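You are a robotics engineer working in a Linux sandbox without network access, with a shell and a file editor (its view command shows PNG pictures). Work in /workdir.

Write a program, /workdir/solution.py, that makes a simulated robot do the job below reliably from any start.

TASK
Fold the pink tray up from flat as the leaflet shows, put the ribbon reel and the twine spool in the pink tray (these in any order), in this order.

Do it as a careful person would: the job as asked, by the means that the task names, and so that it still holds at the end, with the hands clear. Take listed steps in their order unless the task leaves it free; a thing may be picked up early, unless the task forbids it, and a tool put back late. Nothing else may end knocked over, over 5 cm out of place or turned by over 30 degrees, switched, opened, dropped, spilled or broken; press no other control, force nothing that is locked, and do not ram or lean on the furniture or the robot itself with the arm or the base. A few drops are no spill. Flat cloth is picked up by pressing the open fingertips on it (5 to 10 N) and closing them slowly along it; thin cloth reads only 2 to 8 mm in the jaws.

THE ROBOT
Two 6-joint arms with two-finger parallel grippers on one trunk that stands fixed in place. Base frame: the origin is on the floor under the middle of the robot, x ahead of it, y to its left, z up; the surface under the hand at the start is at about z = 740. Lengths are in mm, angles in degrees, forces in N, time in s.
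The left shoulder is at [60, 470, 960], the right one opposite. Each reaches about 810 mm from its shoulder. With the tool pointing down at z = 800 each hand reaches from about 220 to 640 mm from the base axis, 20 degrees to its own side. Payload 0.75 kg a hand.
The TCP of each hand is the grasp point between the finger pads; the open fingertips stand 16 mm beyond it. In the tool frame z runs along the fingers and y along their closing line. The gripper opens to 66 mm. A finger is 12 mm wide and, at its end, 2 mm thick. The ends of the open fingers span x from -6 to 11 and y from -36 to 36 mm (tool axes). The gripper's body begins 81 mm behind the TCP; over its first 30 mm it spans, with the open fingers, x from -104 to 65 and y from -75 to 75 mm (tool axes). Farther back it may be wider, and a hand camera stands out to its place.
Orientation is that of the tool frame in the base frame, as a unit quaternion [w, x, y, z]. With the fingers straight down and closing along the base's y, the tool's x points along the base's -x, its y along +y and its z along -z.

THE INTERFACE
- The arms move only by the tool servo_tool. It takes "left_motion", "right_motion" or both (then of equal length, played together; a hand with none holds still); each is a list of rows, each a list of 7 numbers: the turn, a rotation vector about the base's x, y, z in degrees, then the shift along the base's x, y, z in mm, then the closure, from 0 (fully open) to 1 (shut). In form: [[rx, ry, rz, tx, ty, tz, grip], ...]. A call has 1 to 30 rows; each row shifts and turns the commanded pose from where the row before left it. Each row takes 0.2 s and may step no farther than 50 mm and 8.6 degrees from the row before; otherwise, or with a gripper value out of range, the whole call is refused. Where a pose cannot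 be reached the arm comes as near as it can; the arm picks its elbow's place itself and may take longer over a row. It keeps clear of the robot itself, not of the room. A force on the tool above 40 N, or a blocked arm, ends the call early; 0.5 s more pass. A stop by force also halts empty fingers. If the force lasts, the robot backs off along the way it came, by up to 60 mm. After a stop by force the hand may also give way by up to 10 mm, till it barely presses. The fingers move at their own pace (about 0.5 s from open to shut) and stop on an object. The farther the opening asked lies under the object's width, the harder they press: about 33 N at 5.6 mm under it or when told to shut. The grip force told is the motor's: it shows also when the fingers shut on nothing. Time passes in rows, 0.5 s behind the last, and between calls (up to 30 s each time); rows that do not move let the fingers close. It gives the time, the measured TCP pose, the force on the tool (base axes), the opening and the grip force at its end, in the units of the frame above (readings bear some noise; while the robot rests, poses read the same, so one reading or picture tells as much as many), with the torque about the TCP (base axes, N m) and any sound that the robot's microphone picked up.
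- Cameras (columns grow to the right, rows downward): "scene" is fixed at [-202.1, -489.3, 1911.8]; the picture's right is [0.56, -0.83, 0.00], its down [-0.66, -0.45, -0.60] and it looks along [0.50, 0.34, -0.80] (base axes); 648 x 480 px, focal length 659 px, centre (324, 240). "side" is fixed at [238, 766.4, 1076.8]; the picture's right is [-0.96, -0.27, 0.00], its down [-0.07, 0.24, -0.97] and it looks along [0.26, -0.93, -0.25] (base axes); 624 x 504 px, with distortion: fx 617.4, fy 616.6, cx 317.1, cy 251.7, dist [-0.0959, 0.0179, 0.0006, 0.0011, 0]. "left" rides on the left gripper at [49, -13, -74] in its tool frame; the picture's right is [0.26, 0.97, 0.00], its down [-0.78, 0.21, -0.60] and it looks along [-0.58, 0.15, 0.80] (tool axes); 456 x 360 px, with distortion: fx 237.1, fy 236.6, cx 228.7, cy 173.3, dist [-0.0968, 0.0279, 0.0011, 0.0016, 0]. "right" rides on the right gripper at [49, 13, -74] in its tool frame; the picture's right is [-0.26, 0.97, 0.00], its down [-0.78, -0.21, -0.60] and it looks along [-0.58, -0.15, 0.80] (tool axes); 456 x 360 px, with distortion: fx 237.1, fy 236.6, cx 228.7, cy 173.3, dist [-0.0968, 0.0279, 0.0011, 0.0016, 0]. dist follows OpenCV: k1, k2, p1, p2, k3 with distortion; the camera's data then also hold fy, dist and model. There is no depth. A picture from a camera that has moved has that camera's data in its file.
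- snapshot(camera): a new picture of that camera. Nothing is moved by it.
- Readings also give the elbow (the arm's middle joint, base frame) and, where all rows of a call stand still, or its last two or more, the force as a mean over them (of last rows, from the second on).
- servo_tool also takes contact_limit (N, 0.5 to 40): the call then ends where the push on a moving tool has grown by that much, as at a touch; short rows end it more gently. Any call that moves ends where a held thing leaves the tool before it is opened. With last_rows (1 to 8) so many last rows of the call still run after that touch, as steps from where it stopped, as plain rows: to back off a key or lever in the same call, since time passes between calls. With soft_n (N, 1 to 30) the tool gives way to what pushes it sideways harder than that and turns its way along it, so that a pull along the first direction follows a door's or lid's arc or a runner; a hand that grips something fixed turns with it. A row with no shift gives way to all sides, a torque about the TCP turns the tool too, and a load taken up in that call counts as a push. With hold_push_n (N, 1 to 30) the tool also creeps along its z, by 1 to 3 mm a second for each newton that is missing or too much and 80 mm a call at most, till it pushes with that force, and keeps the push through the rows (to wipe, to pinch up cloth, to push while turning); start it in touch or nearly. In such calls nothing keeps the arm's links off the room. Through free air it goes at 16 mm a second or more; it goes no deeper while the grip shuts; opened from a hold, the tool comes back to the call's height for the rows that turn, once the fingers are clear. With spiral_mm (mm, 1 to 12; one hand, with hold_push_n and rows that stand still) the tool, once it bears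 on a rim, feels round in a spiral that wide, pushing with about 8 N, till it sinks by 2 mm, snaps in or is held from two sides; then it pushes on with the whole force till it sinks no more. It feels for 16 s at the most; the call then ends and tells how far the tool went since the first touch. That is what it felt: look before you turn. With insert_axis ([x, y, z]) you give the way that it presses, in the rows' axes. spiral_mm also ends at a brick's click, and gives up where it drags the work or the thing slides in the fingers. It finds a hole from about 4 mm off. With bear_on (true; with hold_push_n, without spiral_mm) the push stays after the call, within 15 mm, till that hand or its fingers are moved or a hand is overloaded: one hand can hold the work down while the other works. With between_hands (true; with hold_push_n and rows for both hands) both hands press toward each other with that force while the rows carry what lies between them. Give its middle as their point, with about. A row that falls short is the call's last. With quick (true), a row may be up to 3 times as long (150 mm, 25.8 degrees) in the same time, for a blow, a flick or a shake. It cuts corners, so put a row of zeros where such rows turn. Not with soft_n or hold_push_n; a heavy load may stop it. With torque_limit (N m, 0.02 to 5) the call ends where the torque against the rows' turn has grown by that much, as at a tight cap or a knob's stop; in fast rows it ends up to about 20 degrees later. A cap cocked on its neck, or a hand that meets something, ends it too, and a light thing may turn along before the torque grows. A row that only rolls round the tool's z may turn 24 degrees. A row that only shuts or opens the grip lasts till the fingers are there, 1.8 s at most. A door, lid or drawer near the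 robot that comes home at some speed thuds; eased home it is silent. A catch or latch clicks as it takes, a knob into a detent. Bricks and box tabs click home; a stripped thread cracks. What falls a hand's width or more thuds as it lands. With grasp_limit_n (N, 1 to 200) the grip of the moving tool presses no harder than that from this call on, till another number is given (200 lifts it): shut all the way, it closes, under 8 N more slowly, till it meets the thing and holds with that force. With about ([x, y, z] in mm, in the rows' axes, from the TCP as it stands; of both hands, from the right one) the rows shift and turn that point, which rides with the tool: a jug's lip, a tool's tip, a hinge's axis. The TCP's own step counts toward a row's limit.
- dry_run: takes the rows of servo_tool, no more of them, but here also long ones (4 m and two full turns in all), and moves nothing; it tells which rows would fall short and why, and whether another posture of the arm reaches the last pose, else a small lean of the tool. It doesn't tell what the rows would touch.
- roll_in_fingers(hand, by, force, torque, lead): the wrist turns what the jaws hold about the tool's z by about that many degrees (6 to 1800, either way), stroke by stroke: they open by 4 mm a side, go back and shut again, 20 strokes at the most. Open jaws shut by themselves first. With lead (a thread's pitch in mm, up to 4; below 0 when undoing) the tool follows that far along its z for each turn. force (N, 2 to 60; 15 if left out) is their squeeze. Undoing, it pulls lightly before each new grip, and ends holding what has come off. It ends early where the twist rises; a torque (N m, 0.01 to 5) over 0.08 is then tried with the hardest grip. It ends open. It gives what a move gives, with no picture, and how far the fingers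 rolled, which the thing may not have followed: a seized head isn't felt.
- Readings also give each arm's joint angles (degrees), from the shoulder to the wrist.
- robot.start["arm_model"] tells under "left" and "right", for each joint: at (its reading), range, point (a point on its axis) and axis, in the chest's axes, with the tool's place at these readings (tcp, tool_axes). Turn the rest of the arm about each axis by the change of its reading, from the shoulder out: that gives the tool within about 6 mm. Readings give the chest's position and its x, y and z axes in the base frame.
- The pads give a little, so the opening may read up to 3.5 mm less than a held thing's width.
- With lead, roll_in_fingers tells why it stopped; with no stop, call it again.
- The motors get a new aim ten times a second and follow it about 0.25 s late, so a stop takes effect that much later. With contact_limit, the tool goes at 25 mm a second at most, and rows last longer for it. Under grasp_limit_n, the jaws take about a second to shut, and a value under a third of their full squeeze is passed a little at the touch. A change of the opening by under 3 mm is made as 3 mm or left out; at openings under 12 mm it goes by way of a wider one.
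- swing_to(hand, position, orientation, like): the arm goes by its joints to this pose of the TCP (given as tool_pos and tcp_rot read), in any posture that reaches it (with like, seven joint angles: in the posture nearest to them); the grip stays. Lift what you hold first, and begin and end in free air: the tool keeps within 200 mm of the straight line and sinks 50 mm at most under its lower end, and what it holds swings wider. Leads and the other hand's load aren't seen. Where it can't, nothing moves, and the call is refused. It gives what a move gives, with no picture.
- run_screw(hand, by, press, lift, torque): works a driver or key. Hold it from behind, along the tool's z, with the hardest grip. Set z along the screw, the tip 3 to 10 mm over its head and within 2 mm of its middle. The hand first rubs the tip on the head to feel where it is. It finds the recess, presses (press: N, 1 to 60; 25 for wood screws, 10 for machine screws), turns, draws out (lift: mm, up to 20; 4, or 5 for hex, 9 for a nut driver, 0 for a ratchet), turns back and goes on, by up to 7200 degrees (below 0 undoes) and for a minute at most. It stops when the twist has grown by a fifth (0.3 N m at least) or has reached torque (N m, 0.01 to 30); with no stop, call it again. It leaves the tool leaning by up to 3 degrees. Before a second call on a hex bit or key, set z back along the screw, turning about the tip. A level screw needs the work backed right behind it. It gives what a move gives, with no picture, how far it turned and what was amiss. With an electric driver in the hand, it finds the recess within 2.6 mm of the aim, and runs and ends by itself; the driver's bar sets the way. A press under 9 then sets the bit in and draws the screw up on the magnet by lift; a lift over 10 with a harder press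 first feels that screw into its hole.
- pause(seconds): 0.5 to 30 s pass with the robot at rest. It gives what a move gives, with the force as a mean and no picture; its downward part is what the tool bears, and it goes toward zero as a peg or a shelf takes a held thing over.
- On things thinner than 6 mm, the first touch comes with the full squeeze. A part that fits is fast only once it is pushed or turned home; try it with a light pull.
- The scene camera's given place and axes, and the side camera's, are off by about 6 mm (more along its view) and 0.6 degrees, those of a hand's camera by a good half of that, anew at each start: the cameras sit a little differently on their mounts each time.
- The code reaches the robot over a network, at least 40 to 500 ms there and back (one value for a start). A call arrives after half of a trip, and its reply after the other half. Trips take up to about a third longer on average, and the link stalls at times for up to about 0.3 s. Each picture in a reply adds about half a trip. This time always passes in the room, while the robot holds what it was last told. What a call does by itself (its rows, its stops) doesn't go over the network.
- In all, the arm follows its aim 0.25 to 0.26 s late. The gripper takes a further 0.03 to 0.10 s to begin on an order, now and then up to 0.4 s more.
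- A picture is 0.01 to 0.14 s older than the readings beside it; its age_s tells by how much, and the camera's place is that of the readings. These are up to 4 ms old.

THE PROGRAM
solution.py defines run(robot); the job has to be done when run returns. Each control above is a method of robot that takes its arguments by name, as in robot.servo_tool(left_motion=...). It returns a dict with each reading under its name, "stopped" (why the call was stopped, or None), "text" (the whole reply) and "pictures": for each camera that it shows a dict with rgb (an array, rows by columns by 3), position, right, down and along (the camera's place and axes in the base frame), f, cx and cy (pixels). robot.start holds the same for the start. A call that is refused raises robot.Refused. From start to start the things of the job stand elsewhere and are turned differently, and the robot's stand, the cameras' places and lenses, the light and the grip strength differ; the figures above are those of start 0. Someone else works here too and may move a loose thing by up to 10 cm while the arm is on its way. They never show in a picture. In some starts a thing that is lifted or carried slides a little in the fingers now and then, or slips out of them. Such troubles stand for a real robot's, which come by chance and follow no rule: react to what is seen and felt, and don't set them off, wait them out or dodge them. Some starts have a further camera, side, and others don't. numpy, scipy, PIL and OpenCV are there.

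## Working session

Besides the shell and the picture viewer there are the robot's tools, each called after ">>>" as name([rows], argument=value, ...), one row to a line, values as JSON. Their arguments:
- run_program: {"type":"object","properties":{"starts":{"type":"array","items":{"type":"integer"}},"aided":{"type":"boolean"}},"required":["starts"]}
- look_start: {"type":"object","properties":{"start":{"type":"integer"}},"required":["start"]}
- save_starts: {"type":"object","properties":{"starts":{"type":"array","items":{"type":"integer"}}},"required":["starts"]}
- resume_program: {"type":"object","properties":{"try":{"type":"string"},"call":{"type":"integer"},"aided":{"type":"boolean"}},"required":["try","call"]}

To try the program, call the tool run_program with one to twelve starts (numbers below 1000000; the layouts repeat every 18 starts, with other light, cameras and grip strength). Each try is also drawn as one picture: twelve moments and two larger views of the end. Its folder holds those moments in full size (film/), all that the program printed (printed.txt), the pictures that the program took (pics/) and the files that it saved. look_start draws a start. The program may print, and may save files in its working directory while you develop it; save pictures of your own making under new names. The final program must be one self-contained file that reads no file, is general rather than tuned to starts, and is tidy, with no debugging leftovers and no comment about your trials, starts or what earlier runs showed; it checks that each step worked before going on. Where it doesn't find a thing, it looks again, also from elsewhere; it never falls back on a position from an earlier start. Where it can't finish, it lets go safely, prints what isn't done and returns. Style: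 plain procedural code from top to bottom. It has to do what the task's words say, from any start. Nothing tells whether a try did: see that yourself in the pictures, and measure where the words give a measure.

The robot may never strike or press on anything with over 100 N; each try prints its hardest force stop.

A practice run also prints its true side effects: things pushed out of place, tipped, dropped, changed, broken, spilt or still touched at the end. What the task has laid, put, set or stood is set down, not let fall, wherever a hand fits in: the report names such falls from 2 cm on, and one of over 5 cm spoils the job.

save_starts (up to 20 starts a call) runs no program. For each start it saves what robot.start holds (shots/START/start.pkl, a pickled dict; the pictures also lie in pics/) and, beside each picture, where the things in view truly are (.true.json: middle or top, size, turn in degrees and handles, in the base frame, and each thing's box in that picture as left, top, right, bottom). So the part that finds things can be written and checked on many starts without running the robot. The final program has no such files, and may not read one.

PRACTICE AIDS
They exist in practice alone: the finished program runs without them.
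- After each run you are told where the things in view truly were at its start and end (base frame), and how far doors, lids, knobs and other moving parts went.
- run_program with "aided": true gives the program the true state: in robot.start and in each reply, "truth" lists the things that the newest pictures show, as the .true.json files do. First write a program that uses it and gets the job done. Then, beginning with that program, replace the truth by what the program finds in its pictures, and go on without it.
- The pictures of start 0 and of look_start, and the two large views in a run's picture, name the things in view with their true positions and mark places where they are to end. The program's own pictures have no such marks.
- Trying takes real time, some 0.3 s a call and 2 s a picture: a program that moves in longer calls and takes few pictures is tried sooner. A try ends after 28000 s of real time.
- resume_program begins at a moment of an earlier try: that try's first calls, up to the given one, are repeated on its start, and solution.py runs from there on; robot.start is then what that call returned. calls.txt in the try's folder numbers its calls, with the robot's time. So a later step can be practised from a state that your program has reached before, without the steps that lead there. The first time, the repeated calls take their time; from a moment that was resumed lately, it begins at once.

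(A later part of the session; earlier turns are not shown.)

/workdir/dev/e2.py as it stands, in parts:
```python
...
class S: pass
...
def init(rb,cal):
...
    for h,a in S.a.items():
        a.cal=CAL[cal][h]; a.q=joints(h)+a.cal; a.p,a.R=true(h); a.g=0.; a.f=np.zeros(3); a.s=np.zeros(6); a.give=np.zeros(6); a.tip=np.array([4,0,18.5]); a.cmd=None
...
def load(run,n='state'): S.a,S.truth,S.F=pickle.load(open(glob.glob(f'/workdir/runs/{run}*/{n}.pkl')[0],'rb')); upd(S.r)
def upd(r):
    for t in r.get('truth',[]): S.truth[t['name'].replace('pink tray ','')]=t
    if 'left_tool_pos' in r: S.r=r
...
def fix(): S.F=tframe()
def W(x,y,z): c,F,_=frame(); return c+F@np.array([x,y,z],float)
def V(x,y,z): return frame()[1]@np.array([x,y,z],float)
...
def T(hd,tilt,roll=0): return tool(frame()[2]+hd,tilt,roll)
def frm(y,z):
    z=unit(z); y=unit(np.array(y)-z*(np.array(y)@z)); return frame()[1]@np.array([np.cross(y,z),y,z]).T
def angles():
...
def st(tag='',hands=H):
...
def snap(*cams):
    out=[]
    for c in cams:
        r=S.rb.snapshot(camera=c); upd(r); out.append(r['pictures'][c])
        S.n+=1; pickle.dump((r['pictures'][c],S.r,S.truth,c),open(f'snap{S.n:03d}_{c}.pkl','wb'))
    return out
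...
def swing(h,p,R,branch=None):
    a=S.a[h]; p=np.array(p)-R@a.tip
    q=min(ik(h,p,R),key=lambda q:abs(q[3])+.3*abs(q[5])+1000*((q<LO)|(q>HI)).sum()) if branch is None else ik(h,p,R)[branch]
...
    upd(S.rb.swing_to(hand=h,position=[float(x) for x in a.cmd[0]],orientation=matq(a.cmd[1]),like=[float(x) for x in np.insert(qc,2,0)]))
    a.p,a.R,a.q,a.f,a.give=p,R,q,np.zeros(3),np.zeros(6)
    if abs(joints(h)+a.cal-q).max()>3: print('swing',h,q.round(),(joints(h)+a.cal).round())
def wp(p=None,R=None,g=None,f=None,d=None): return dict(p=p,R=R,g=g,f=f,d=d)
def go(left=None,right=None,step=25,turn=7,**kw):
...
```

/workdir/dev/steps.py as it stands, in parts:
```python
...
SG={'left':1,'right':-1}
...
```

```bash
cd /workdir; ls; ls dev runs; cat dev/kin.py; cat dev/e2.py
```

```text
dev
pics
runs
shots
solution.py
start0
tmp
dev:
__pycache__
chk.py
e2.py
ex.py
kin.py
m.py
steps.py
vis0.py
vis1.py

runs:
002_start0
003_start12
004_start12
005_start9
006_start9
007_start9
008_start9
009_start9
010_start12
010_start3
010_start9
011_start9
012_start9
013_start9
014_start9
015_start9
016_start9
017_start9
018_start9
019_start9
020_start9
021_start9
022_start9
import numpy as np
from scipy.spatial.transform import Rotation as Rot
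def rot(axis,deg):
    a=np.array(axis,float); return Rot.from_rotvec(a/np.linalg.norm(a)*np.radians(deg)).as_matrix()
def qmat(q): return Rot.from_quat([q[1],q[2],q[3],q[0]]).as_matrix()
def matq(R):
    q=Rot.from_matrix(R).as_quat(); return [float(q[3]),float(q[0]),float(q[1]),float(q[2])]
def unit(v): v=np.array(v,float); return v/np.linalg.norm(v)
def fk(model,q,chest=np.array([0,0,960.])):
    R=np.eye(3); t=np.zeros(3); pts=[]
    for a,p,at,qi in zip(model['axis'],model['point'],model['at'],q):
        pts.append(R@np.array(p)+t+chest)
        if np.linalg.norm(a)<.5: continue
        r=rot(a,qi-at); p=np.array(p)
        t=R@(p-r@p)+t; R=R@r
    return R@np.array(model['tcp'])+t+chest, R@np.array(model['tool_axes']).T, pts
SH={'left':np.array([60,470,960.]),'right':np.array([60,-470,960.])}
L1=np.hypot(59.5,300); A1=np.degrees(np.arctan2(59.5,300)); L2=300.; L3=199.7
def Ry(d): return rot([0,1,0],d)
def Rz(d): return rot([0,0,1],d)
def wrap(a): return (a+180)%360-180
def ik(hand,p,R):
    """both wrist branches, elbow up, in reading convention (6 joints)"""
    w=np.array(p)-L3*R[:,2]-SH[hand]
    q1=np.degrees(np.arctan2(w[1],w[0])); r=np.hypot(w[0],w[1]); d=np.hypot(r,w[2])
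    if d>L1+L2-.01: return []
    ph=np.degrees(np.arctan2(r,w[2]))
    a=np.degrees(np.arccos((L1*L1+d*d-L2*L2)/(2*L1*d))); b=np.degrees(np.arccos((L2*L2+d*d-L1*L1)/(2*L2*d)))
    q2=ph-a-A1; q3=ph+b-q2
    M=(Rz(q1)@Ry(q2+q3)).T@R
    out=[]
    for s in (1,-1):
        q5=s*np.degrees(np.arccos(np.clip(M[2,2],-1,1)))
        q4=np.degrees(np.arctan2(s*M[1,2],s*M[0,2])); q6=np.degrees(np.arctan2(s*M[2,1],-s*M[2,0]))
        g=-1 if hand=='left' else 1
        out.append(np.array([g*q1,q2,q3,g*q4,q5,g*q6]))
    return out
def tool(heading,tilt,roll=0):
    return Rz(heading)@Ry(180-tilt)@Rz(roll)
def fk6(hand,q):
    """q in reading convention; returns p,R, joint points, joint axes"""
    g=-1 if hand=='left' else 1
    R=np.eye(3); p=SH[hand].copy(); pts=[]; ax=[]
    for a,d,qi in zip(([0,0,g],[0,1,0],[0,1,0],[0,0,g],[0,1,0],[0,0,g]),([0,0,0],[59.5,0,300],[0,0,200],[0,0,100],[0,0,104.7],[0,0,95]),q):
        pts.append(p); ax.append(R@a); R=R@rot(a,qi); p=p+R@d
    return p,R,np.array(pts),np.array(ax)
def gravity(hand,q):
    p,R,pts,ax=fk6(hand,q)
    com=[(pts[1]+pts[2])/2+.2*(pts[2]-pts[1]),(pts[2]+pts[3])/2,(pts[3]+pts[4])/2,pts[4]+.6*(pts[5]-pts[4]),p+R@[-20,0,-105]]
    m=[.8,.79,.32,.41,.9]
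    return np.array([sum(ax[j]@np.cross(com[k]-pts[j],[0,0,-9.81*m[k]]) for k in range(max(j-1,0),5)) for j in range(6)])/1000
import numpy as np, pickle, json, cv2, os, re, glob
from kin import *
np.set_printoptions(precision=1,suppress=True,linewidth=200)
H=('left','right')
class S: pass
CAL={9:{'left':np.array([2.01,-0.86,1.39,-2.83,-3.27,-1.21]),'right':np.array([-2.39,-0.96,0.46,6.35,1.11,-2.37])}}
KP=np.array([85,210,210,30,65,10.4])
def trail(h,q,s):
    G=gravity(h,q); return np.array([0,.106,.13,.45,.15,0])*G-[0,.09,0,0,0,0]-(np.array([.23,.24,.35,.1,.11,.39])+np.array([0,.046,.016,0,0,0])*abs(G))*s
LO=np.array([-175,-104,2,-175,-105,-175]); HI=np.array([175,70,178,175,126,175])
class A: pass
def joints(h): return np.delete(S.r[h+'_joint angles'],2)
def true(h): return fk6(h,joints(h)+S.a[h].cal)[:2]
def init(rb,cal):
    S.rb=rb; S.r=rb.start; S.n=0; S.truth={}; upd(S.r); S.a={h:A() for h in H}; S.F=None; S.log=[]
    for h,a in S.a.items():
        a.cal=CAL[cal][h]; a.q=joints(h)+a.cal; a.p,a.R=true(h); a.g=0.; a.f=np.zeros(3); a.s=np.zeros(6); a.give=np.zeros(6); a.tip=np.array([4,0,18.5]); a.cmd=None
def save(n='state'): pickle.dump((S.a,S.truth,S.F),open(n+'.pkl','wb')); pickle.dump(S.log,open('log.pkl','wb')); print('SAVED',n,'t',S.r['clock'])
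def load(run,n='state'): S.a,S.truth,S.F=pickle.load(open(glob.glob(f'/workdir/runs/{run}*/{n}.pkl')[0],'rb')); upd(S.r)
def upd(r):
    for t in r.get('truth',[]): S.truth[t['name'].replace('pink tray ','')]=t
    if 'left_tool_pos' in r: S.r=r
def tframe():
    t=S.truth['pink tray']; a=t['yaw']; a=a if a>0 else a+180
    return np.array(t['centre'][:2]+[740.]),Rz(a-90),a-90
def frame(): return S.F or tframe()
def fix(): S.F=tframe()
def W(x,y,z): c,F,_=frame(); return c+F@np.array([x,y,z],float)
def V(x,y,z): return frame()[1]@np.array([x,y,z],float)
def Lc(p): c,F,_=frame(); return F.T@(np.array(p)-c)
def T(hd,tilt,roll=0): return tool(frame()[2]+hd,tilt,roll)
def frm(y,z):
    z=unit(z); y=unit(np.array(y)-z*(np.array(y)@z)); return frame()[1]@np.array([np.cross(y,z),y,z]).T
def angles():
    o={}
    for n,t in S.truth.items():
        if 'now' not in t: continue
        k=n.split(); flip=S.truth['pink tray']['yaw']<0
        sd={'right':'L','left':'R'} if not flip else {'right':'R','left':'L'}
        fb={'front':'f','back':'n'} if not flip else {'front':'n','back':'f'}
        if k[1]=='wall' and k[0] in fb: o[fb[k[0]]]=t['now']
        elif k[-1]=='ear': o['e'+sd[k[0]]+fb[k[1]]]=t['now']
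        else: o[sd[k[0]]+{'outer':'o','wall':'t','inner':'i'}[k[1]]]=t['now']
    return o
def tipnow(h): p,R=true(h); return p+R@S.a[h].tip
def tipdes(h): a=S.a[h]; return a.p+a.R@a.tip
def force(h): return np.array(S.r[h+'_contact_force'])@frame()[1]
def st(tag='',hands=H):
    a=angles(); t=S.truth['pink tray']
    s=f"{tag} t{S.r['clock']:.0f} @{t['centre'][0]:.0f},{t['centre'][1]:.0f},{t['centre'][2]:.0f} y{t['yaw']:.0f}"+(f" t{t['tilt']} " if t['tilt'] else ' ')+' '.join(f'{k}={a[k]:.0f}' for k in sorted(a) if abs(a[k])>=.6)
    for h in hands:
        s+=f" |{h[0]} {Lc(tipnow(h)).round()} e{frame()[1].T@(tipnow(h)-tipdes(h))} F{force(h).round()}"+(f" g{S.r[h+'_finger_gap']}" if .3<S.r[h+'_finger_gap']<65 else '')
    if S.r.get('stopped'): s+=' STOP '+S.r['stopped'][:70]
    for k in S.r:
        if 'sound' in k or 'hear' in k: s+=f' {k}: {S.r[k]}'
    print(re.sub(r'\.([ \]])',r'\1',re.sub(r'\[ +','[',re.sub(r' +',' ',s))))
def snap(*cams):
    out=[]
    for c in cams:
        r=S.rb.snapshot(camera=c); upd(r); out.append(r['pictures'][c])
        S.n+=1; pickle.dump((r['pictures'][c],S.r,S.truth,c),open(f'snap{S.n:03d}_{c}.pkl','wb'))
    return out
def near(h,p,R,q0):
    s=ik(h,p,R)
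    if not s: raise ValueError(f'{h} cannot reach {p}')
    return min([q0+wrap(q-q0) for q in s],key=lambda q:np.abs(q-q0).sum()+1000*((q<LO)|(q>HI)).sum())
def swing(h,p,R,branch=None):
    a=S.a[h]; p=np.array(p)-R@a.tip
    q=min(ik(h,p,R),key=lambda q:abs(q[3])+.3*abs(q[5])+1000*((q<LO)|(q>HI)).sum()) if branch is None else ik(h,p,R)[branch]
    a.s=np.sign(q-a.q); qc=q-a.cal-trail(h,q,a.s); a.cmd=fk6(h,qc)[:2]
    upd(S.rb.swing_to(hand=h,position=[float(x) for x in a.cmd[0]],orientation=matq(a.cmd[1]),like=[float(x) for x in np.insert(qc,2,0)]))
    a.p,a.R,a.q,a.f,a.give=p,R,q,np.zeros(3),np.zeros(6)
    if abs(joints(h)+a.cal-q).max()>3: print('swing',h,q.round(),(joints(h)+a.cal).round())
def wp(p=None,R=None,g=None,f=None,d=None): return dict(p=p,R=R,g=g,f=f,d=d)
def go(left=None,right=None,step=25,turn=7,**kw):
    ways={h:([w] if isinstance(w,dict) else w) for h,w in (('left',left),('right',right)) if w is not None}
    cur={h:(tipdes(h),S.a[h].R,S.a[h].g,S.a[h].f) for h in ways}; rows={h:[] for h in ways}
    for i in range(max(len(w) for w in ways.values())):
        tg={}
        for h in ways:
            w=ways[h][i] if i<len(ways[h]) else wp(); t=[cur[h][k] if w[n] is None else w[n] for k,n in enumerate('pRgf')]
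            if w['d'] is not None: t[0]=t[0]+w['d']
            tg[h]=t
        rv={h:Rot.from_matrix(tg[h][1]@cur[h][1].T).as_rotvec() for h in ways}
        n=max(1,int(np.ceil(max(max(np.linalg.norm(tg[h][0]-cur[h][0])/step,np.degrees(np.linalg.norm(rv[h]))/turn,np.linalg.norm(tg[h][3]-cur[h][3])/6) for h in ways)-1e-6)))
        for h in ways:
            a=S.a[h]
            for k in range(1,n+1):
                t=cur[h][0]+(tg[h][0]-cur[h][0])*k/n; a.R=Rot.from_rotvec(rv[h]*k/n).as_matrix()@cur[h][1]; a.f=cur[h][3]+(tg[h][3]-cur[h][3])*k/n; a.g=tg[h][2]; a.p=t-a.R@a.tip
                q=near(h,a.p,a.R,a.q); _,_,pts,ax=fk6(h,q)
                if abs(q-a.q).max()>25 or (q<LO).any() or (q>HI).any(): print('WARN joints',h,q,a.q)
                give=np.degrees(np.cross(ax,t-pts)@a.f/1000/KP)
                a.s=np.clip(a.s+(q+give-a.q-a.give)/.05,-1,1); a.q=q; a.give=give
                c=fk6(h,q-a.cal+give-trail(h,q,a.s))[:2]
                rows[h].append([float(x) for x in np.r_[np.degrees(Rot.from_matrix(c[1]@a.cmd[1].T).as_rotvec()),c[0]-a.cmd[0],a.g].round(4)]); a.cmd=c
        cur=tg
    N=len(next(iter(rows.values())))
    for i in range(0,N,30):
        upd(S.rb.servo_tool(**{h+'_motion':r[i:i+30] for h,r in rows.items()},**kw))
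        S.log.append(({h:(a.cmd,a.q,a.give,a.s,a.f,a.tip,a.cal) for h,a in S.a.items()},{k:v for k,v in S.r.items() if k not in('truth','pictures')}))
        if S.r['stopped']: st('!!'); return False
        m=[l for l in S.r['text'].split('\n') if re.search('short|reach|near as|clear of',l)]
        if m: print('TEXT',m)
    return True
def low(R): return np.array([4,34*(1 if R[2,1]<0 else -1),18.5])
```

```bash
cd /workdir; cat dev/steps.py; cat solution.py; cat dev/m.py; cat dev/vis0.py; cat dev/vis1.py
```

```text
from e2 import *
SG={'left':1,'right':-1}
def drag(goal,u=130):
    fix(); c,F,yaw=frame()
    for h in H: S.a[h].tip=np.array([9,0,18.5]); swing(h,W(0,SG[h]*u,80),T(-SG[h]*70,20))
    go(**{h:[wp(g=1.),wp(W(0,SG[h]*u,12))] for h in H})
    go(**{h:[wp(W(0,SG[h]*u,3)),wp(f=V(0,0,-3))] for h in H},step=5)
    ways={h:[] for h in H}; d=unit(goal-c)*1.5
    for k in np.linspace(0,1,7)[1:]:
        for h in H:
            r=Rz(-yaw*k); ways[h].append(wp(c+(goal-c)*k+r@F@[0,SG[h]*u,3],r@S.a[h].R,f=V(0,0,-3)+d))
    go(**ways,step=10); st('dragged')
    go(**{h:[wp(f=np.zeros(3)),wp(d=V(0,0,90))] for h in H}); fix()
def wall(s,h,k,lean=.4,tilt=.15,N=8):
    y=SG[h]*30
    R=T(-SG[k]*80,45); S.a[k].tip=np.array([9,0,18.5])
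    swing(k,W(-s*12,SG[k]*15,90),R); go(**{k:[wp(g=1.),wp(W(-s*12,SG[k]*15,12))]})
    go(**{k:[wp(W(-s*12,SG[k]*15,3)),wp(f=V(0,0,-18))]},step=5); st('hold',[k])
    R=frm([SG[h],0,0],[-s*tilt,-SG[h]*lean,-1]); S.a[h].tip=low(R)+[5,0,0]
    swing(h,W(s*130,y,90),R); go(**{h:[wp(g=0.),wp(W(s*130,y,10))]})
    go(**{h:[wp(W(s*129,y,0)),wp(f=V(0,0,-4))]},step=4); st('down',[h])
    go(**{h:[wp(W(s*125,y,0),f=V(-s*N,0,-4))],k:wp(f=V(s*N*.7,0,-18))},step=1); st('in',[h])
    def arc(a,r=58.5): return W(s*(66.4+r*np.cos(np.radians(a))),y,r*np.sin(np.radians(a)))
    def rad(a,n,t=0): a=np.radians(a); return V(-s*(n*np.cos(a)+t*np.sin(a)),0,-n*np.sin(a)+t*np.cos(a))
    for a in (5,10,15,20,35,50,70):
        go(**{h:wp(arc(a),f=rad(a,N,a/40))},step=6); st(f'arc{a}',[h])
    go(**{h:[wp(arc(70,72),f=V(0,0,0)),wp(arc(35,72)),wp(arc(12,68))],k:wp(f=V(0,0,-18))}); st('free',[h])
    go(**{h:[wp(arc(b,46),f=rad(b,0,max(b-30,0)/30)) for b in range(15,91,15)]},step=10); st('push90',[h])
    for b in (120,150,165):
        go(**{h:[wp(arc(a,46),f=rad(a,0,max(a-30,0)/30)) for a in (b-15,b)]},step=10); st(f'push{b}',[h])
    snap(h,'side')
    go(**{h:[wp(arc(a,46),f=rad(a,0,max(a-90,0)/20)) for a in range(150,59,-15)]+[wp(arc(60,90))]},step=15); st('back')
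    go(**{h:wp(d=V(0,SG[h]*100,30)),k:[wp(f=np.zeros(3)),wp(d=V(0,0,90))]}); fix()
def crease(s,h,lean=.2,tilt=2,N=7,P=14,y=70,top=50):
    y=SG[h]*y; fix()
    R=frm([SG[h],0,0],[-s*np.tan(np.radians(tilt)),-SG[h]*lean,-1]); S.a[h].tip=np.array([9,-34*np.sign(R[:,1]@V(s,0,0)),18.5])
    swing(h,W(s*60,y,80),R); go(**{h:[wp(g=0.),wp(W(s*60,y,12))]})
    go(**{h:[wp(W(s*60,y,3)),wp(f=V(0,0,-P))]},step=4); st('down',[h]); snap(h)
    go(**{h:[wp(g=1.)]*4},grasp_limit_n=N); st('shut',[h]); snap(h)
    for a in (8,20,35,top):
        go(**{h:wp(R=rot(V(0,-s,0),a)@R)},turn=5); st(f'turn{a}',[h])
    snap(h,'side')
    go(**{h:[wp(g=0.)]*2+[wp(f=np.zeros(3)),wp(d=V(0,0,70))]}); st('free',[h])
import sys; sys.path.insert(0,'/workdir/dev')
from steps import *
def run(robot):
    init(robot,9); load('019','a'); fix()
    go(left=wp(d=V(0,100,30)))
    crease(1,'right')
    crease(-1,'right',lean=.3)
    snap('side')
    save()
#!/usr/bin/env python3
"""montage: m.py run cols scale name[:x0,y0,x1,y1] ..."""
import sys,cv2,glob,numpy as np
run=glob.glob(f'/workdir/runs/{sys.argv[1]}*')[0]; cols=int(sys.argv[2]); w=int(sys.argv[3]); ims=[]
for a in sys.argv[4:]:
    n,*crop=a.split(':')
    for f in sorted(glob.glob(f'{run}/pics/{n}.png') or glob.glob(f'{run}/{n}.png') or glob.glob(f'{run}/{n}.jpg')):
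        im=cv2.imread(f)
        if crop:
            x0,y0,x1,y1=map(int,crop[0].split(',')); im=im[y0:y1,x0:x1]
        s=min(w/im.shape[1],w*.79/im.shape[0])
        im=cv2.resize(im,None,fx=s,fy=s,interpolation=cv2.INTER_CUBIC if s>1 else cv2.INTER_AREA)
        c=np.zeros((int(w*.79)+1,w+1,3),np.uint8); c[:im.shape[0],:im.shape[1]]=im
        cv2.putText(c,f.split('/')[-1][:-4],(4,16),0,.55,(0,255,255),1); ims.append(c)
while len(ims)%cols: ims.append(ims[0]*0)
cv2.imwrite('/workdir/tmp/a.png',np.vstack([np.hstack(ims[i:i+cols]) for i in range(0,len(ims),cols)]))
import numpy as np, cv2, pickle, json, glob
from kin import *
def camR(c):
    M=np.array([c['right'],c['down'],c['along']],float).T
    u,_,v=np.linalg.svd(M); return u@v
def proj(c,P,R=None,t=None):
    R=camR(c) if R is None else R; t=np.array(c['position']) if t is None else t
    q=(np.asarray(P,float)-t)@R; x=q[...,0]/q[...,2]; y=q[...,1]/q[...,2]
    if 'dist' in c:
        k1,k2,p1,p2,k3=c['dist']; r=x*x+y*y; s=1+r*(k1+r*(k2+r*k3))
        x,y=x*s+2*p1*x*y+p2*(r+2*x*x),y*s+p1*(r+2*y*y)+2*p2*x*y
    return np.stack([c['f']*x+c['cx'],c.get('fy',c['f'])*y+c['cy']],-1)
def truth(i):
    T={}
    for f in glob.glob(f'/workdir/shots/{i}/pics/*.true.json'):
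        for t in json.load(open(f))['things']: T[t['name']]=t
    return T
def start(i): return pickle.load(open(f'/workdir/shots/{i}/start.pkl','rb'))
from vis0 import *
from scipy.optimize import least_squares
from scipy import ndimage as ndi
G0=dict(wv=125.,eu=105.,ev=122.9,c1u=142.7,c1v=120.5,e2=168.1,c2v=107.,iv0=64.1,iv1=61.,iu=230.1,su0=99.9,su1=104.5,sv0=21.4,sv1=48.9,e3=72.)
def segs(g):
    # one quadrant (v=x, u=y); pink lies on the left of each run
    q=[((g['wv'],0),(g['wv'],g['eu']-2)),((g['ev'],g['eu']+2),(g['c1v'],g['c1u'])),((g['c1v'],g['c1u']),(g['c2v'],g['e2'])),((g['c2v'],g['e2']),(g['e3']+2,g['e2'])),
       ((g['iv0'],172),(g['iv1'],g['iu'])),((g['iv1'],g['iu']),(50,g['iu'])),((20,g['iu']),(0,g['iu'])),
       ((g['sv0'],g['su0']),(g['sv0'],g['su1'])),((g['sv0'],g['su1']),(g['sv1'],g['su1'])),((g['sv1'],g['su1']),(g['sv1'],g['su0'])),((g['sv1'],g['su0']),(g['sv0'],g['su0']))]
    return q
NP=[14,6,5,6,9,2,3,1,4,1,4]
def edgepts(g):
    P=[];N=[]
    for (a,b),n in zip(segs(g),NP):
        a=np.array(a);b=np.array(b);d=unit(b-a)
        for s in (np.arange(n)+.5)/n:
            for m in ((1,1),(1,-1),(-1,1),(-1,-1)):
                P.append([*((a+(b-a)*s)*m),3]); N.append([*(np.array([d[1],-d[0]])*m),0])
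    return np.array(P),np.array(N)
def pinkness(rgb):
    f=rgb.astype(np.float32); s=f.sum(2)
    r=np.log((f[...,0]+4)/(f[...,1]+4))
    b=(s>300)
    k=np.percentile(r[b],20) if b.sum()>500 else 0
    p=f[...,0]-np.exp(k)*f[...,1]
    dark=cv2.morphologyEx((f.max(2)<95).astype(np.uint8),cv2.MORPH_OPEN,np.ones((7,7),np.uint8))
    return p,cv2.dilate(dark,np.ones((5,5),np.uint8))
def measure(c,pk,R,t,P,N,rng):
    p,dark=pk
    a=proj(c,P,R,t); tan=proj(c,P+np.cross([0,0,1],N),R,t)-a; tan/=np.linalg.norm(tan,axis=1)[:,None]
    n=np.stack([tan[:,1],-tan[:,0]],1); n*=np.sign(((proj(c,P+N,R,t)-a)*n).sum(1))[:,None]
    q=(P-t)@R
    ok=(q[:,2]>20)&(np.hypot(q[:,0],q[:,1])<1.5*q[:,2])&(a[:,0]>4)&(a[:,1]>4)&(a[:,0]<p.shape[1]-4)&(a[:,1]<p.shape[0]-4)
    s=np.arange(-rng-2,rng+2.01,.5)
    X=a[:,None]+n[:,None]*s[None,:,None]-.5
    v=sum(ndi.map_coordinates(p,[X[...,1]+k*tan[:,None,1],X[...,0]+k*tan[:,None,0]],order=1,mode='nearest') for k in (-1,0,1))/3
    dk=ndi.map_coordinates(dark,[X[...,1],X[...,0]],order=0,mode='constant',cval=1)
    g=-ndi.gaussian_filter1d(v,1.5,axis=1,order=1)*2
    g[dk>0]=0; g[:,:3]=0; g[:,-3:]=0
    i=np.argmax(g*(1-.3*np.abs(s)/(rng+2)),1).clip(1,len(s)-2); r=np.arange(len(i))
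    y0,y1,y2=g[r,i-1],g[r,i],g[r,i+1]
    d=s[i]+.5*np.clip(.5*(y0-y2)/np.minimum(y0-2*y1+y2,-1e-6),-1,1)
    ok&=(y1>4)&(y0>0)&(y2>0)
    return ok,a+n*d[:,None],n
def fit(c,R,t,g=G0,rngs=(30,20,12,6,4,3),pk=None):
    pk=pk or pinkness(c['rgb']); P,N=edgepts(g); R0,t0=R,t
    x=np.zeros(6); piv=t0+R0[:,2]*100
    def pose(x):
        r=Rot.from_rotvec(x[:3]*np.pi/180).as_matrix(); return r@R0,piv+r@(t0-piv)+x[3:]
    for rng in rngs:
        ok,m,n=measure(c,pk,*pose(x),P,N,rng)
        def f(x): return np.r_[((proj(c,P[ok],*pose(x))-m[ok])*n[ok]).sum(1),x[:3]/4*rng/8,x[3:]/10*rng/8]
        x=least_squares(f,x,loss='cauchy',f_scale=rng/6).x
    e=f(x)[:-6]
    return *pose(x),(ok,m,n,e)
def draw(c,R,t,g=G0,info=None,k=2):
    im=cv2.resize(c['rgb'][...,::-1],None,fx=k,fy=k,interpolation=cv2.INTER_CUBIC); P,N=edgepts(g)
    for a in proj(c,P[((P-t)@R)[:,2]>30],R,t):
        if np.abs(a).max()<2000: cv2.circle(im,tuple((a*k).astype(int)),1,(255,0,0),-1)
    if info:
        for a in info[1][info[0]]: cv2.circle(im,tuple((a*k).astype(int)),1,(0,255,0),-1)
    return im
def trayframe(T):
    P=np.array([T[n]['centre'][:2] for n in T if 'pivot' in T[n]]); 
    u=np.array([T[n]['centre'][:2] for n in T if n.endswith('inner wall')]); u=unit(u[0]-u[1]); u*=np.sign(u[1])
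    return np.r_[P.mean(0),740.],np.array([[u[1],u[0],0],[-u[0],u[1],0],[0,0,1]])
```

```bash
cd /workdir; cat runs/022_start9/printed.txt; ls runs/022_start9/pics; python3 dev/m.py 022 3 456 '*'
```

```text
down t21 @386,-24,742 y-93 |r [59 -71 5] e[-0.6 -1.3 2 ] F[-5 -6 24]
shut t28 @386,-24,742 y-93 |r [59 -72 4] e[-0.5 -1.9 1.4] F[2 1 25]
turn8 t29 @386,-24,741 y-93 f=9 |r [59 -72 5] e[-0.8 -1.8 1.9] F[4 4 12]
turn20 t31 @388,-24,742 y-92 |r [55 -73 2] e[-5.1 -2.8 -0.8] F[-0 1 11] g49.5
turn35 t32 @392,-25,741 y-92 |r [51 -75 -6] e[-9.3 -4.7 -9.3] F[-0 -0 3] g23.1
turn50 t34 @392,-25,742 y-92 |r [52 -83 -19] e[-8.1 -12.9 -21.9] F[2 1 6]
free t37 @377,-16,793 y-90 t14 Lo=2 Lt=1 |r [60 -70 74] e[0.2 0.4 0.9] F[1 -1 -5]
down t43 @357,-29,742 y-92 Lt=1 eLf=1 eLn=1 |r [-60 -73 3] e[-0.2 -2.7 0.4] F[2 -1 23]
shut t50 @357,-29,742 y-92 Lt=1 eLf=1 eLn=1 |r [-66 -72 3] e[-5.6 -2.2 -0.1] F[-0 -1 27] g53.7
turn8 t52 @356,-29,741 y-92 Lt=1 eLf=1 eLn=1 |r [-58 -71 2] e[2.4 -1.4 -1.1] F[0 -3 17] g35.1
turn20 t53 @352,-31,741 y-93 Lt=1 eLf=1 eLn=1 |r [-55 -73 -4] e[4.6 -3 -6.6] F[0 -1 11] g15.6
turn35 t54 @343,-36,741 y-93 Lt=1 eLf=1 eLn=1 |r [-62 -79 -13] e[-2.2 -8.7 -15.6] F[-3 -4 5]
turn50 t55 @345,-37,741 y-93 Lt=1 eLf=1 eLn=1 |r [-62 -82 -18] e[-2.1 -12.1 -20.7] F[-7 -6 5]
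free t63 @369,-29,793 y-94 t15 Li=1 Lo=3 Lt=1 eLf=1 eLn=1 |r [-60 -69 73] e[-0.3 0.5 0.2] F[-0 -0 -4]
SAVED state t 63.1
016_right.json
016_right.png
019_right.json
019_right.png
025_right.json
025_right.png
026_side.json
026_side.png
032_right.json
032_right.png
035_right.json
035_right.png
041_right.json
041_right.png
042_side.json
042_side.png
045_side.json
045_side.png
```

View /workdir/tmp/a.png

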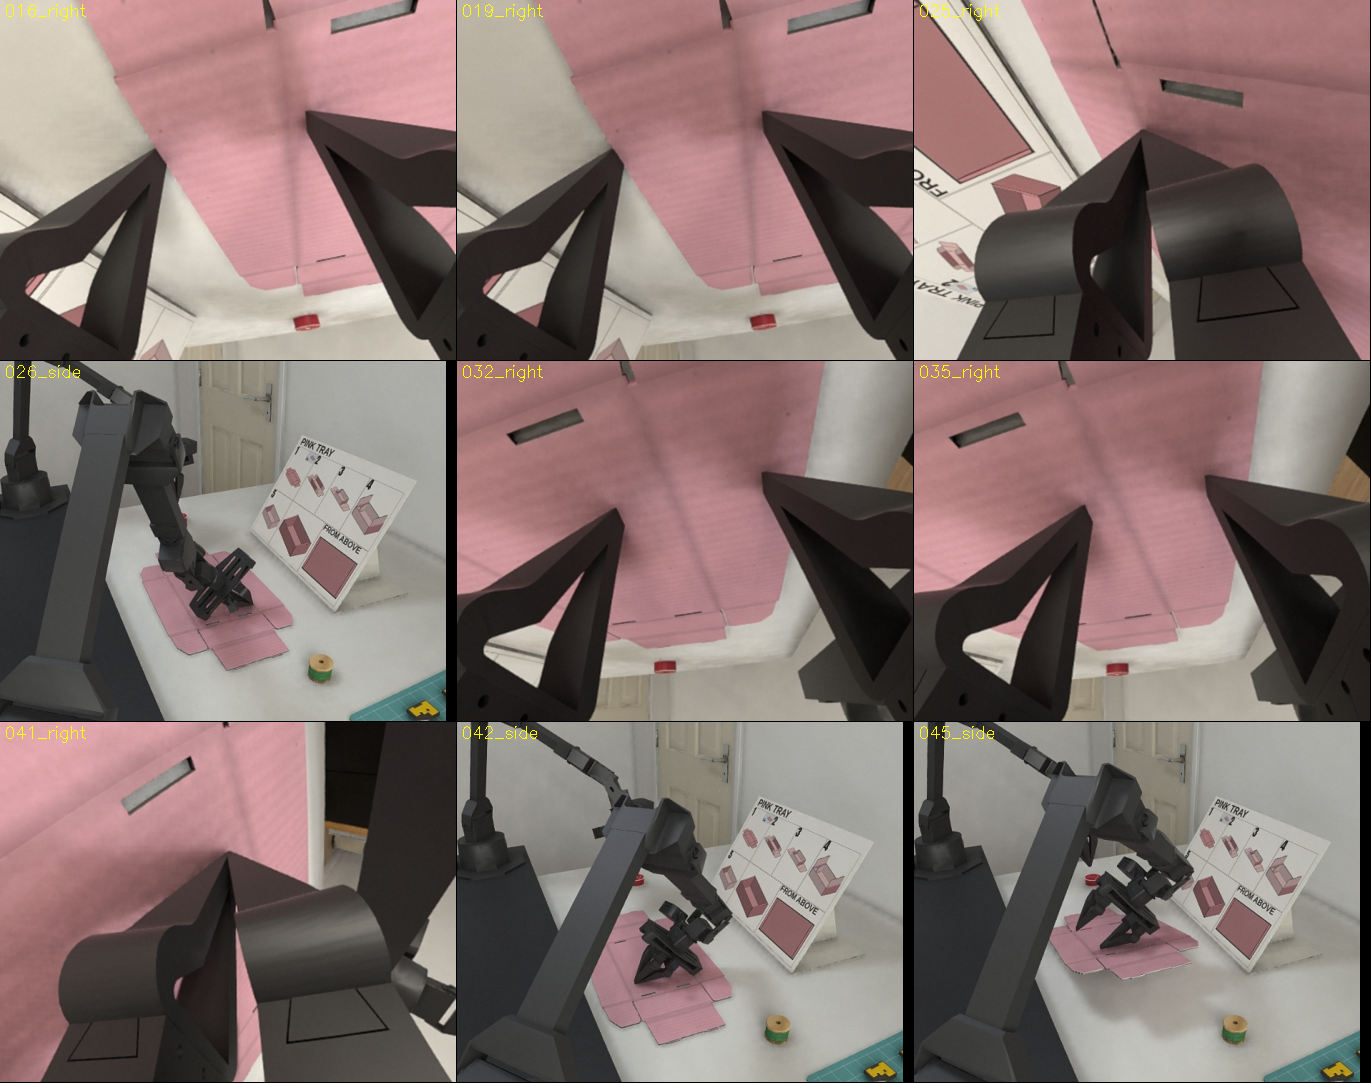

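View /workdir/start0/pics/000_scene.png

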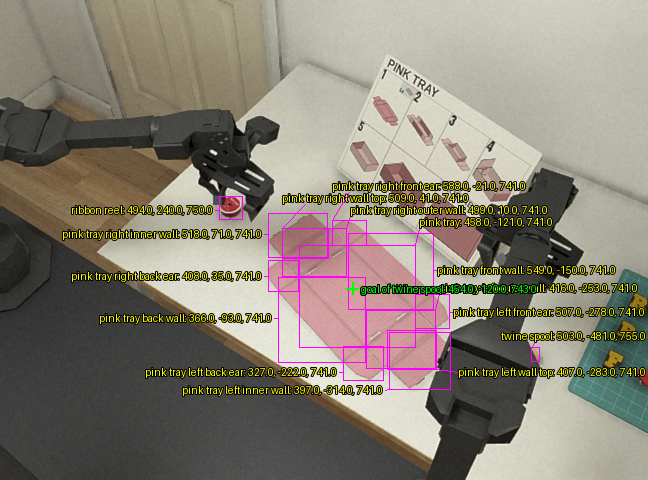

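```bash
cd /workdir; cat >> dev/steps.py <<'E'
def hold(k,x,y,P=20,tilt=45):
    R=T(-SG[k]*80,tilt); S.a[k].tip=np.array([9,0,18.5])
    swing(k,W(x,y,90),R); go(**{k:[wp(g=1.),wp(W(x,y,12))]})
    go(**{k:[wp(W(x,y,3)),wp(f=V(0,0,-P))]},step=5)
def lift(s,h,k,y,lean,tilt,N,to,P=20,step=6,wait=0,first=True,dz=4):
    fix()
    R=frm([SG[h],0,0],[-s*np.tan(np.radians(tilt)),-SG[h]*np.tan(np.radians(lean)),-1]); S.a[h].tip=low(R)+[5*(lean>3),0,0]
    if first: swing(h,W(s*131,y,70),R)
    go(**{h:[wp(W(s*131,y,20),R,g=0.,f=np.zeros(3)),wp(W(s*131,y,8))]})
    go(**{h:[wp(W(s*130,y,0)),wp(f=V(0,0,-dz))]},step=4)
    go(**{h:[wp(W(s*125,y,0),f=V(-s*N,0,-dz))],k:wp(f=V(s*N*.7,0,-P))},step=2); st(f'in N{N} tilt{tilt} lean{lean}',[h])
    def arc(a,r=58.5): return W(s*(66.4+r*np.cos(np.radians(a))),y,r*np.sin(np.radians(a)))
    def rad(a,n,t=0): a=np.radians(a); return V(-s*(n*np.cos(a)+t*np.sin(a)),0,-n*np.sin(a)+t*np.cos(a))
    go(**{h:[wp(arc(a),f=rad(a,N,min(a/10,1+a/40))) for a in to]},step=step); st(f'arc{to[-1]} '+str(angles()['f' if s>0 else 'n']),[h])
    for i in range(wait): upd(S.rb.pause(seconds=1)); print(angles()['f' if s>0 else 'n'],end=' ')
    go(**{h:[wp(arc(to[-1],72),f=V(0,0,0))],k:wp(f=V(0,0,-P))}); st('free',[h])
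E
cat > solution.py <<'E'
import sys; sys.path.insert(0,'/workdir/dev')
from steps import *
def run(robot):
    init(robot,9); load('019','a'); fix()
    go(right=wp(d=V(0,-100,30)))
    hold('left',-30,-50,24); st('hold')
    save('b')
    lift(1,'right','left',-90,0,12,8,[0,3,6],P=24,wait=5)
    lift(1,'right','left',-90,0,12,12,[0,3,6],P=24,wait=5,first=False)
    lift(1,'right','left',-90,0,12,8,[0,5,10],P=24,wait=5,first=False)
    lift(1,'right','left',-90,0,12,8,[0,8,16,24],P=24,wait=3,step=10,first=False)
    snap('side','right')
    save()
E
```

```text
(no output)
```

>>> resume_program(try="019_start9", call=6, aided=true)

```text
start 9: the program ran to its end; ended at 80 s after 45 calls; force stops 0; side effects: ct box is still touched; picture: runs/023_start9/film.png
truly, at the start (base frame, mm): pink tray middle [352.0, 71.0, 741.0], turned -97.0 degrees; ribbon reel middle [463.0, 372.0, 750.0], turned -128.0 degrees; pink tray inside top [356.0, 70.0, 743.0], turned -97.0 degrees; twine spool middle [458.0, -329.0, 755.0], turned 75.0 degrees; pink tray right inner wall middle [326.0, -129.0, 741.0], turned to 0.0 degrees (shut 90.0, open 0.0); pink tray right wall top middle [330.0, -97.0, 741.0], turned to 0.0 degrees (shut 90.0, open 0.0); pink tray right outer wall middle [334.0, -65.0, 741.0], turned to 0.0 degrees (shut 90.0, open 0.0); pink tray right back ear middle [428.0, -75.0, 741.0], turned to 0.0 degrees (shut 90.0, open 0.0); pink tray right front ear middle [241.0, -50.0, 741.0], turned to 0.0 degrees (shut 90.0, open 0.0); pink tray left outer wall middle [370.0, 207.0, 741.0], turned to 0.0 degrees (shut 90.0, open 0.0); pink tray left front ear middle [276.0, 217.0, 741.0], turned to 0.0 degrees (shut 90.0, open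 0.0); pink tray front wall middle [257.0, 83.0, 741.0], turned to 0.0 degrees (shut 90.0, open 0.0); pink tray back wall middle [447.0, 59.0, 741.0], turned to 0.0 degrees (shut 90.0, open 0.0); pink tray left wall top middle [374.0, 239.0, 741.0], turned to 0.0 degrees (shut 90.0, open 0.0); pink tray left inner wall middle [378.0, 271.0, 741.0], turned to 0.0 degrees (shut 90.0, open 0.0); pink tray left back ear middle [463.0, 192.0, 741.0], turned to 0.0 degrees (shut 90.0, open 0.0)
truly, at the end (base frame, mm): pink tray middle [384.0, -26.0, 741.0], turned -95.0 degrees; ribbon reel middle [463.0, 372.0, 750.0], turned -128.0 degrees; pink tray inside top [388.0, -26.0, 743.0], turned -95.0 degrees; twine spool middle [458.0, -329.0, 755.0], turned 75.0 degrees; pink tray right back ear middle [467.0, -168.0, 742.0], turned to 0.0 degrees (shut 90.0, open 0.0); pink tray front wall middle [289.0, -18.0, 742.0], turned to 0.0 degrees (shut 90.0, open 0.0); pink tray back wall middle [480.0, -34.0, 742.0], turned to 0.0 degrees (shut 90.0, open 0.0); pink tray right outer wall middle [373.0, -163.0, 742.0], turned to 0.0 degrees (shut 90.0, open 0.0); pink tray right front ear middle [279.0, -152.0, 742.0], turned to 0.0 degrees (shut 90.0, open 0.0); pink tray right wall top middle [370.0, -195.0, 742.0], turned to 0.1 degrees (shut 90.0, open 0.0); pink tray right inner wall middle [368.0, -227.0, 742.0], turned to -0.0 degrees (shut 90.0, open 0.0); pink tray left outer wall middle [396.0, 111.0, 742.0], turned to 0.1 degrees (shut 90.0, open 0.0); pink tray left front ear middle [302.0, 116.0, 742.0], turned to 0.0 degrees (shut 90.0, open 0.0); pink tray left wall top middle [398.0, 144.0, 742.0], turned to 0.1 degrees (shut 90.0, open 0.0); pink tray left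 back ear middle [489.0, 101.0, 742.0], turned to 0.0 degrees (shut 90.0, open 0.0); card tray leaflet middle [700.0, 0.0, 873.0], turned -94.0 degrees
truly, parts that move: pink tray right inner wall turns from 90 (shut) to 0 (open) degrees: 0 at the start, 0 to 0 on the way, -0 at the end; pink tray right wall top turns from 90 (shut) to 0 (open) degrees: 0 at the start, 0 to 0.1 on the way, 0.1 at the end; pink tray right outer wall turns from 90 (shut) to 0 (open) degrees: 0 at the start, 0 to 0 on the way, 0 at the end; pink tray right back ear turns from 90 (shut) to 0 (open) degrees: 0 at the start, 0 to 0 on the way, 0 at the end; pink tray right front ear turns from 90 (shut) to 0 (open) degrees: 0 at the start, 0 to 0 on the way, 0 at the end; pink tray left outer wall turns from 90 (shut) to 0 (open) degrees: 0 at the start, 0 to 0.1 on the way, 0.1 at the end; pink tray left front ear turns from 90 (shut) to 0 (open) degrees: 0 at the start, 0 to 0 on the way, 0 at the end; pink tray front wall turns from 90 (shut) to 0 (open) degrees: 0 at the start, 0 to 0 on the way, 0 at the end
hold t20 @386,-24,741 y-93 |l [-30 -49 2] e[0.4 1.3 -1.1] F[1 0 29] |r [10 -245 122] e[-1.2 0.3 -0.8] F[4 4 -3]
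SAVED b t 20.5
in N8 tilt12 lean0 t27 @386,-24,741 y-93 |r [127 -90 3] e[2.2 -0.2 3 ] F[21 10 -1]
arc6 4.8 t28 @386,-24,741 y-93 f=5 |r [127 -90 8] e[2 -0.3 1.4] F[21 10 -5]
4.9 5.1 5.3 5.5 5.7 free t38 @386,-24,741 y-93 f=1 |r [137 -88 7] e[-1.2 2.4 -0.8] F[-12 -10 2]
in N12 tilt12 lean0 t42 @386,-24,741 y-93 f=1 |r [126 -91 2] e[0.7 -0.8 2.1] F[27 10 -0]
arc6 4.2 t43 @386,-24,741 y-93 f=4 |r [125 -91 6] e[0.8 -0.7 -0.5] F[22 6 -5]
4.5 4.7 5.0 5.1 5.3 free t53 @385,-25,741 y-93 f=1 |r [137 -88 7] e[-0.9 2.2 -0.3] F[-12 -10 1]
in N8 tilt12 lean0 t57 @385,-25,741 y-93 f=1 |r [126 -90 3] e[0.8 -0.2 2.6] F[18 8 1]
arc10 7.4 t58 @385,-25,741 y-93 f=7 |r [125 -91 9] e[1.1 -0.7 -1.5] F[20 9 -6]
7.7 7.9 8.2 8.4 8.6 free t68 @385,-25,741 y-93 |r [137 -89 12] e[-0.6 1 -0.6] F[-11 -10 2]
in N8 tilt12 lean0 t72 @385,-25,741 y-93 |r [126 -91 3] e[0.8 -1.2 2.6] F[16 6 0]
arc24 0.0 t73 @384,-26,741 y-95 |r [101 -82 16] e[-18.4 8.4 -7.9] F[11 11 -4]
0.0 0.0 0.0 free t79 @384,-26,741 y-95 |r [133 -91 29] e[0.7 -1.1 -0.1] F[-11 -9 1]
SAVED state t 79.3
```

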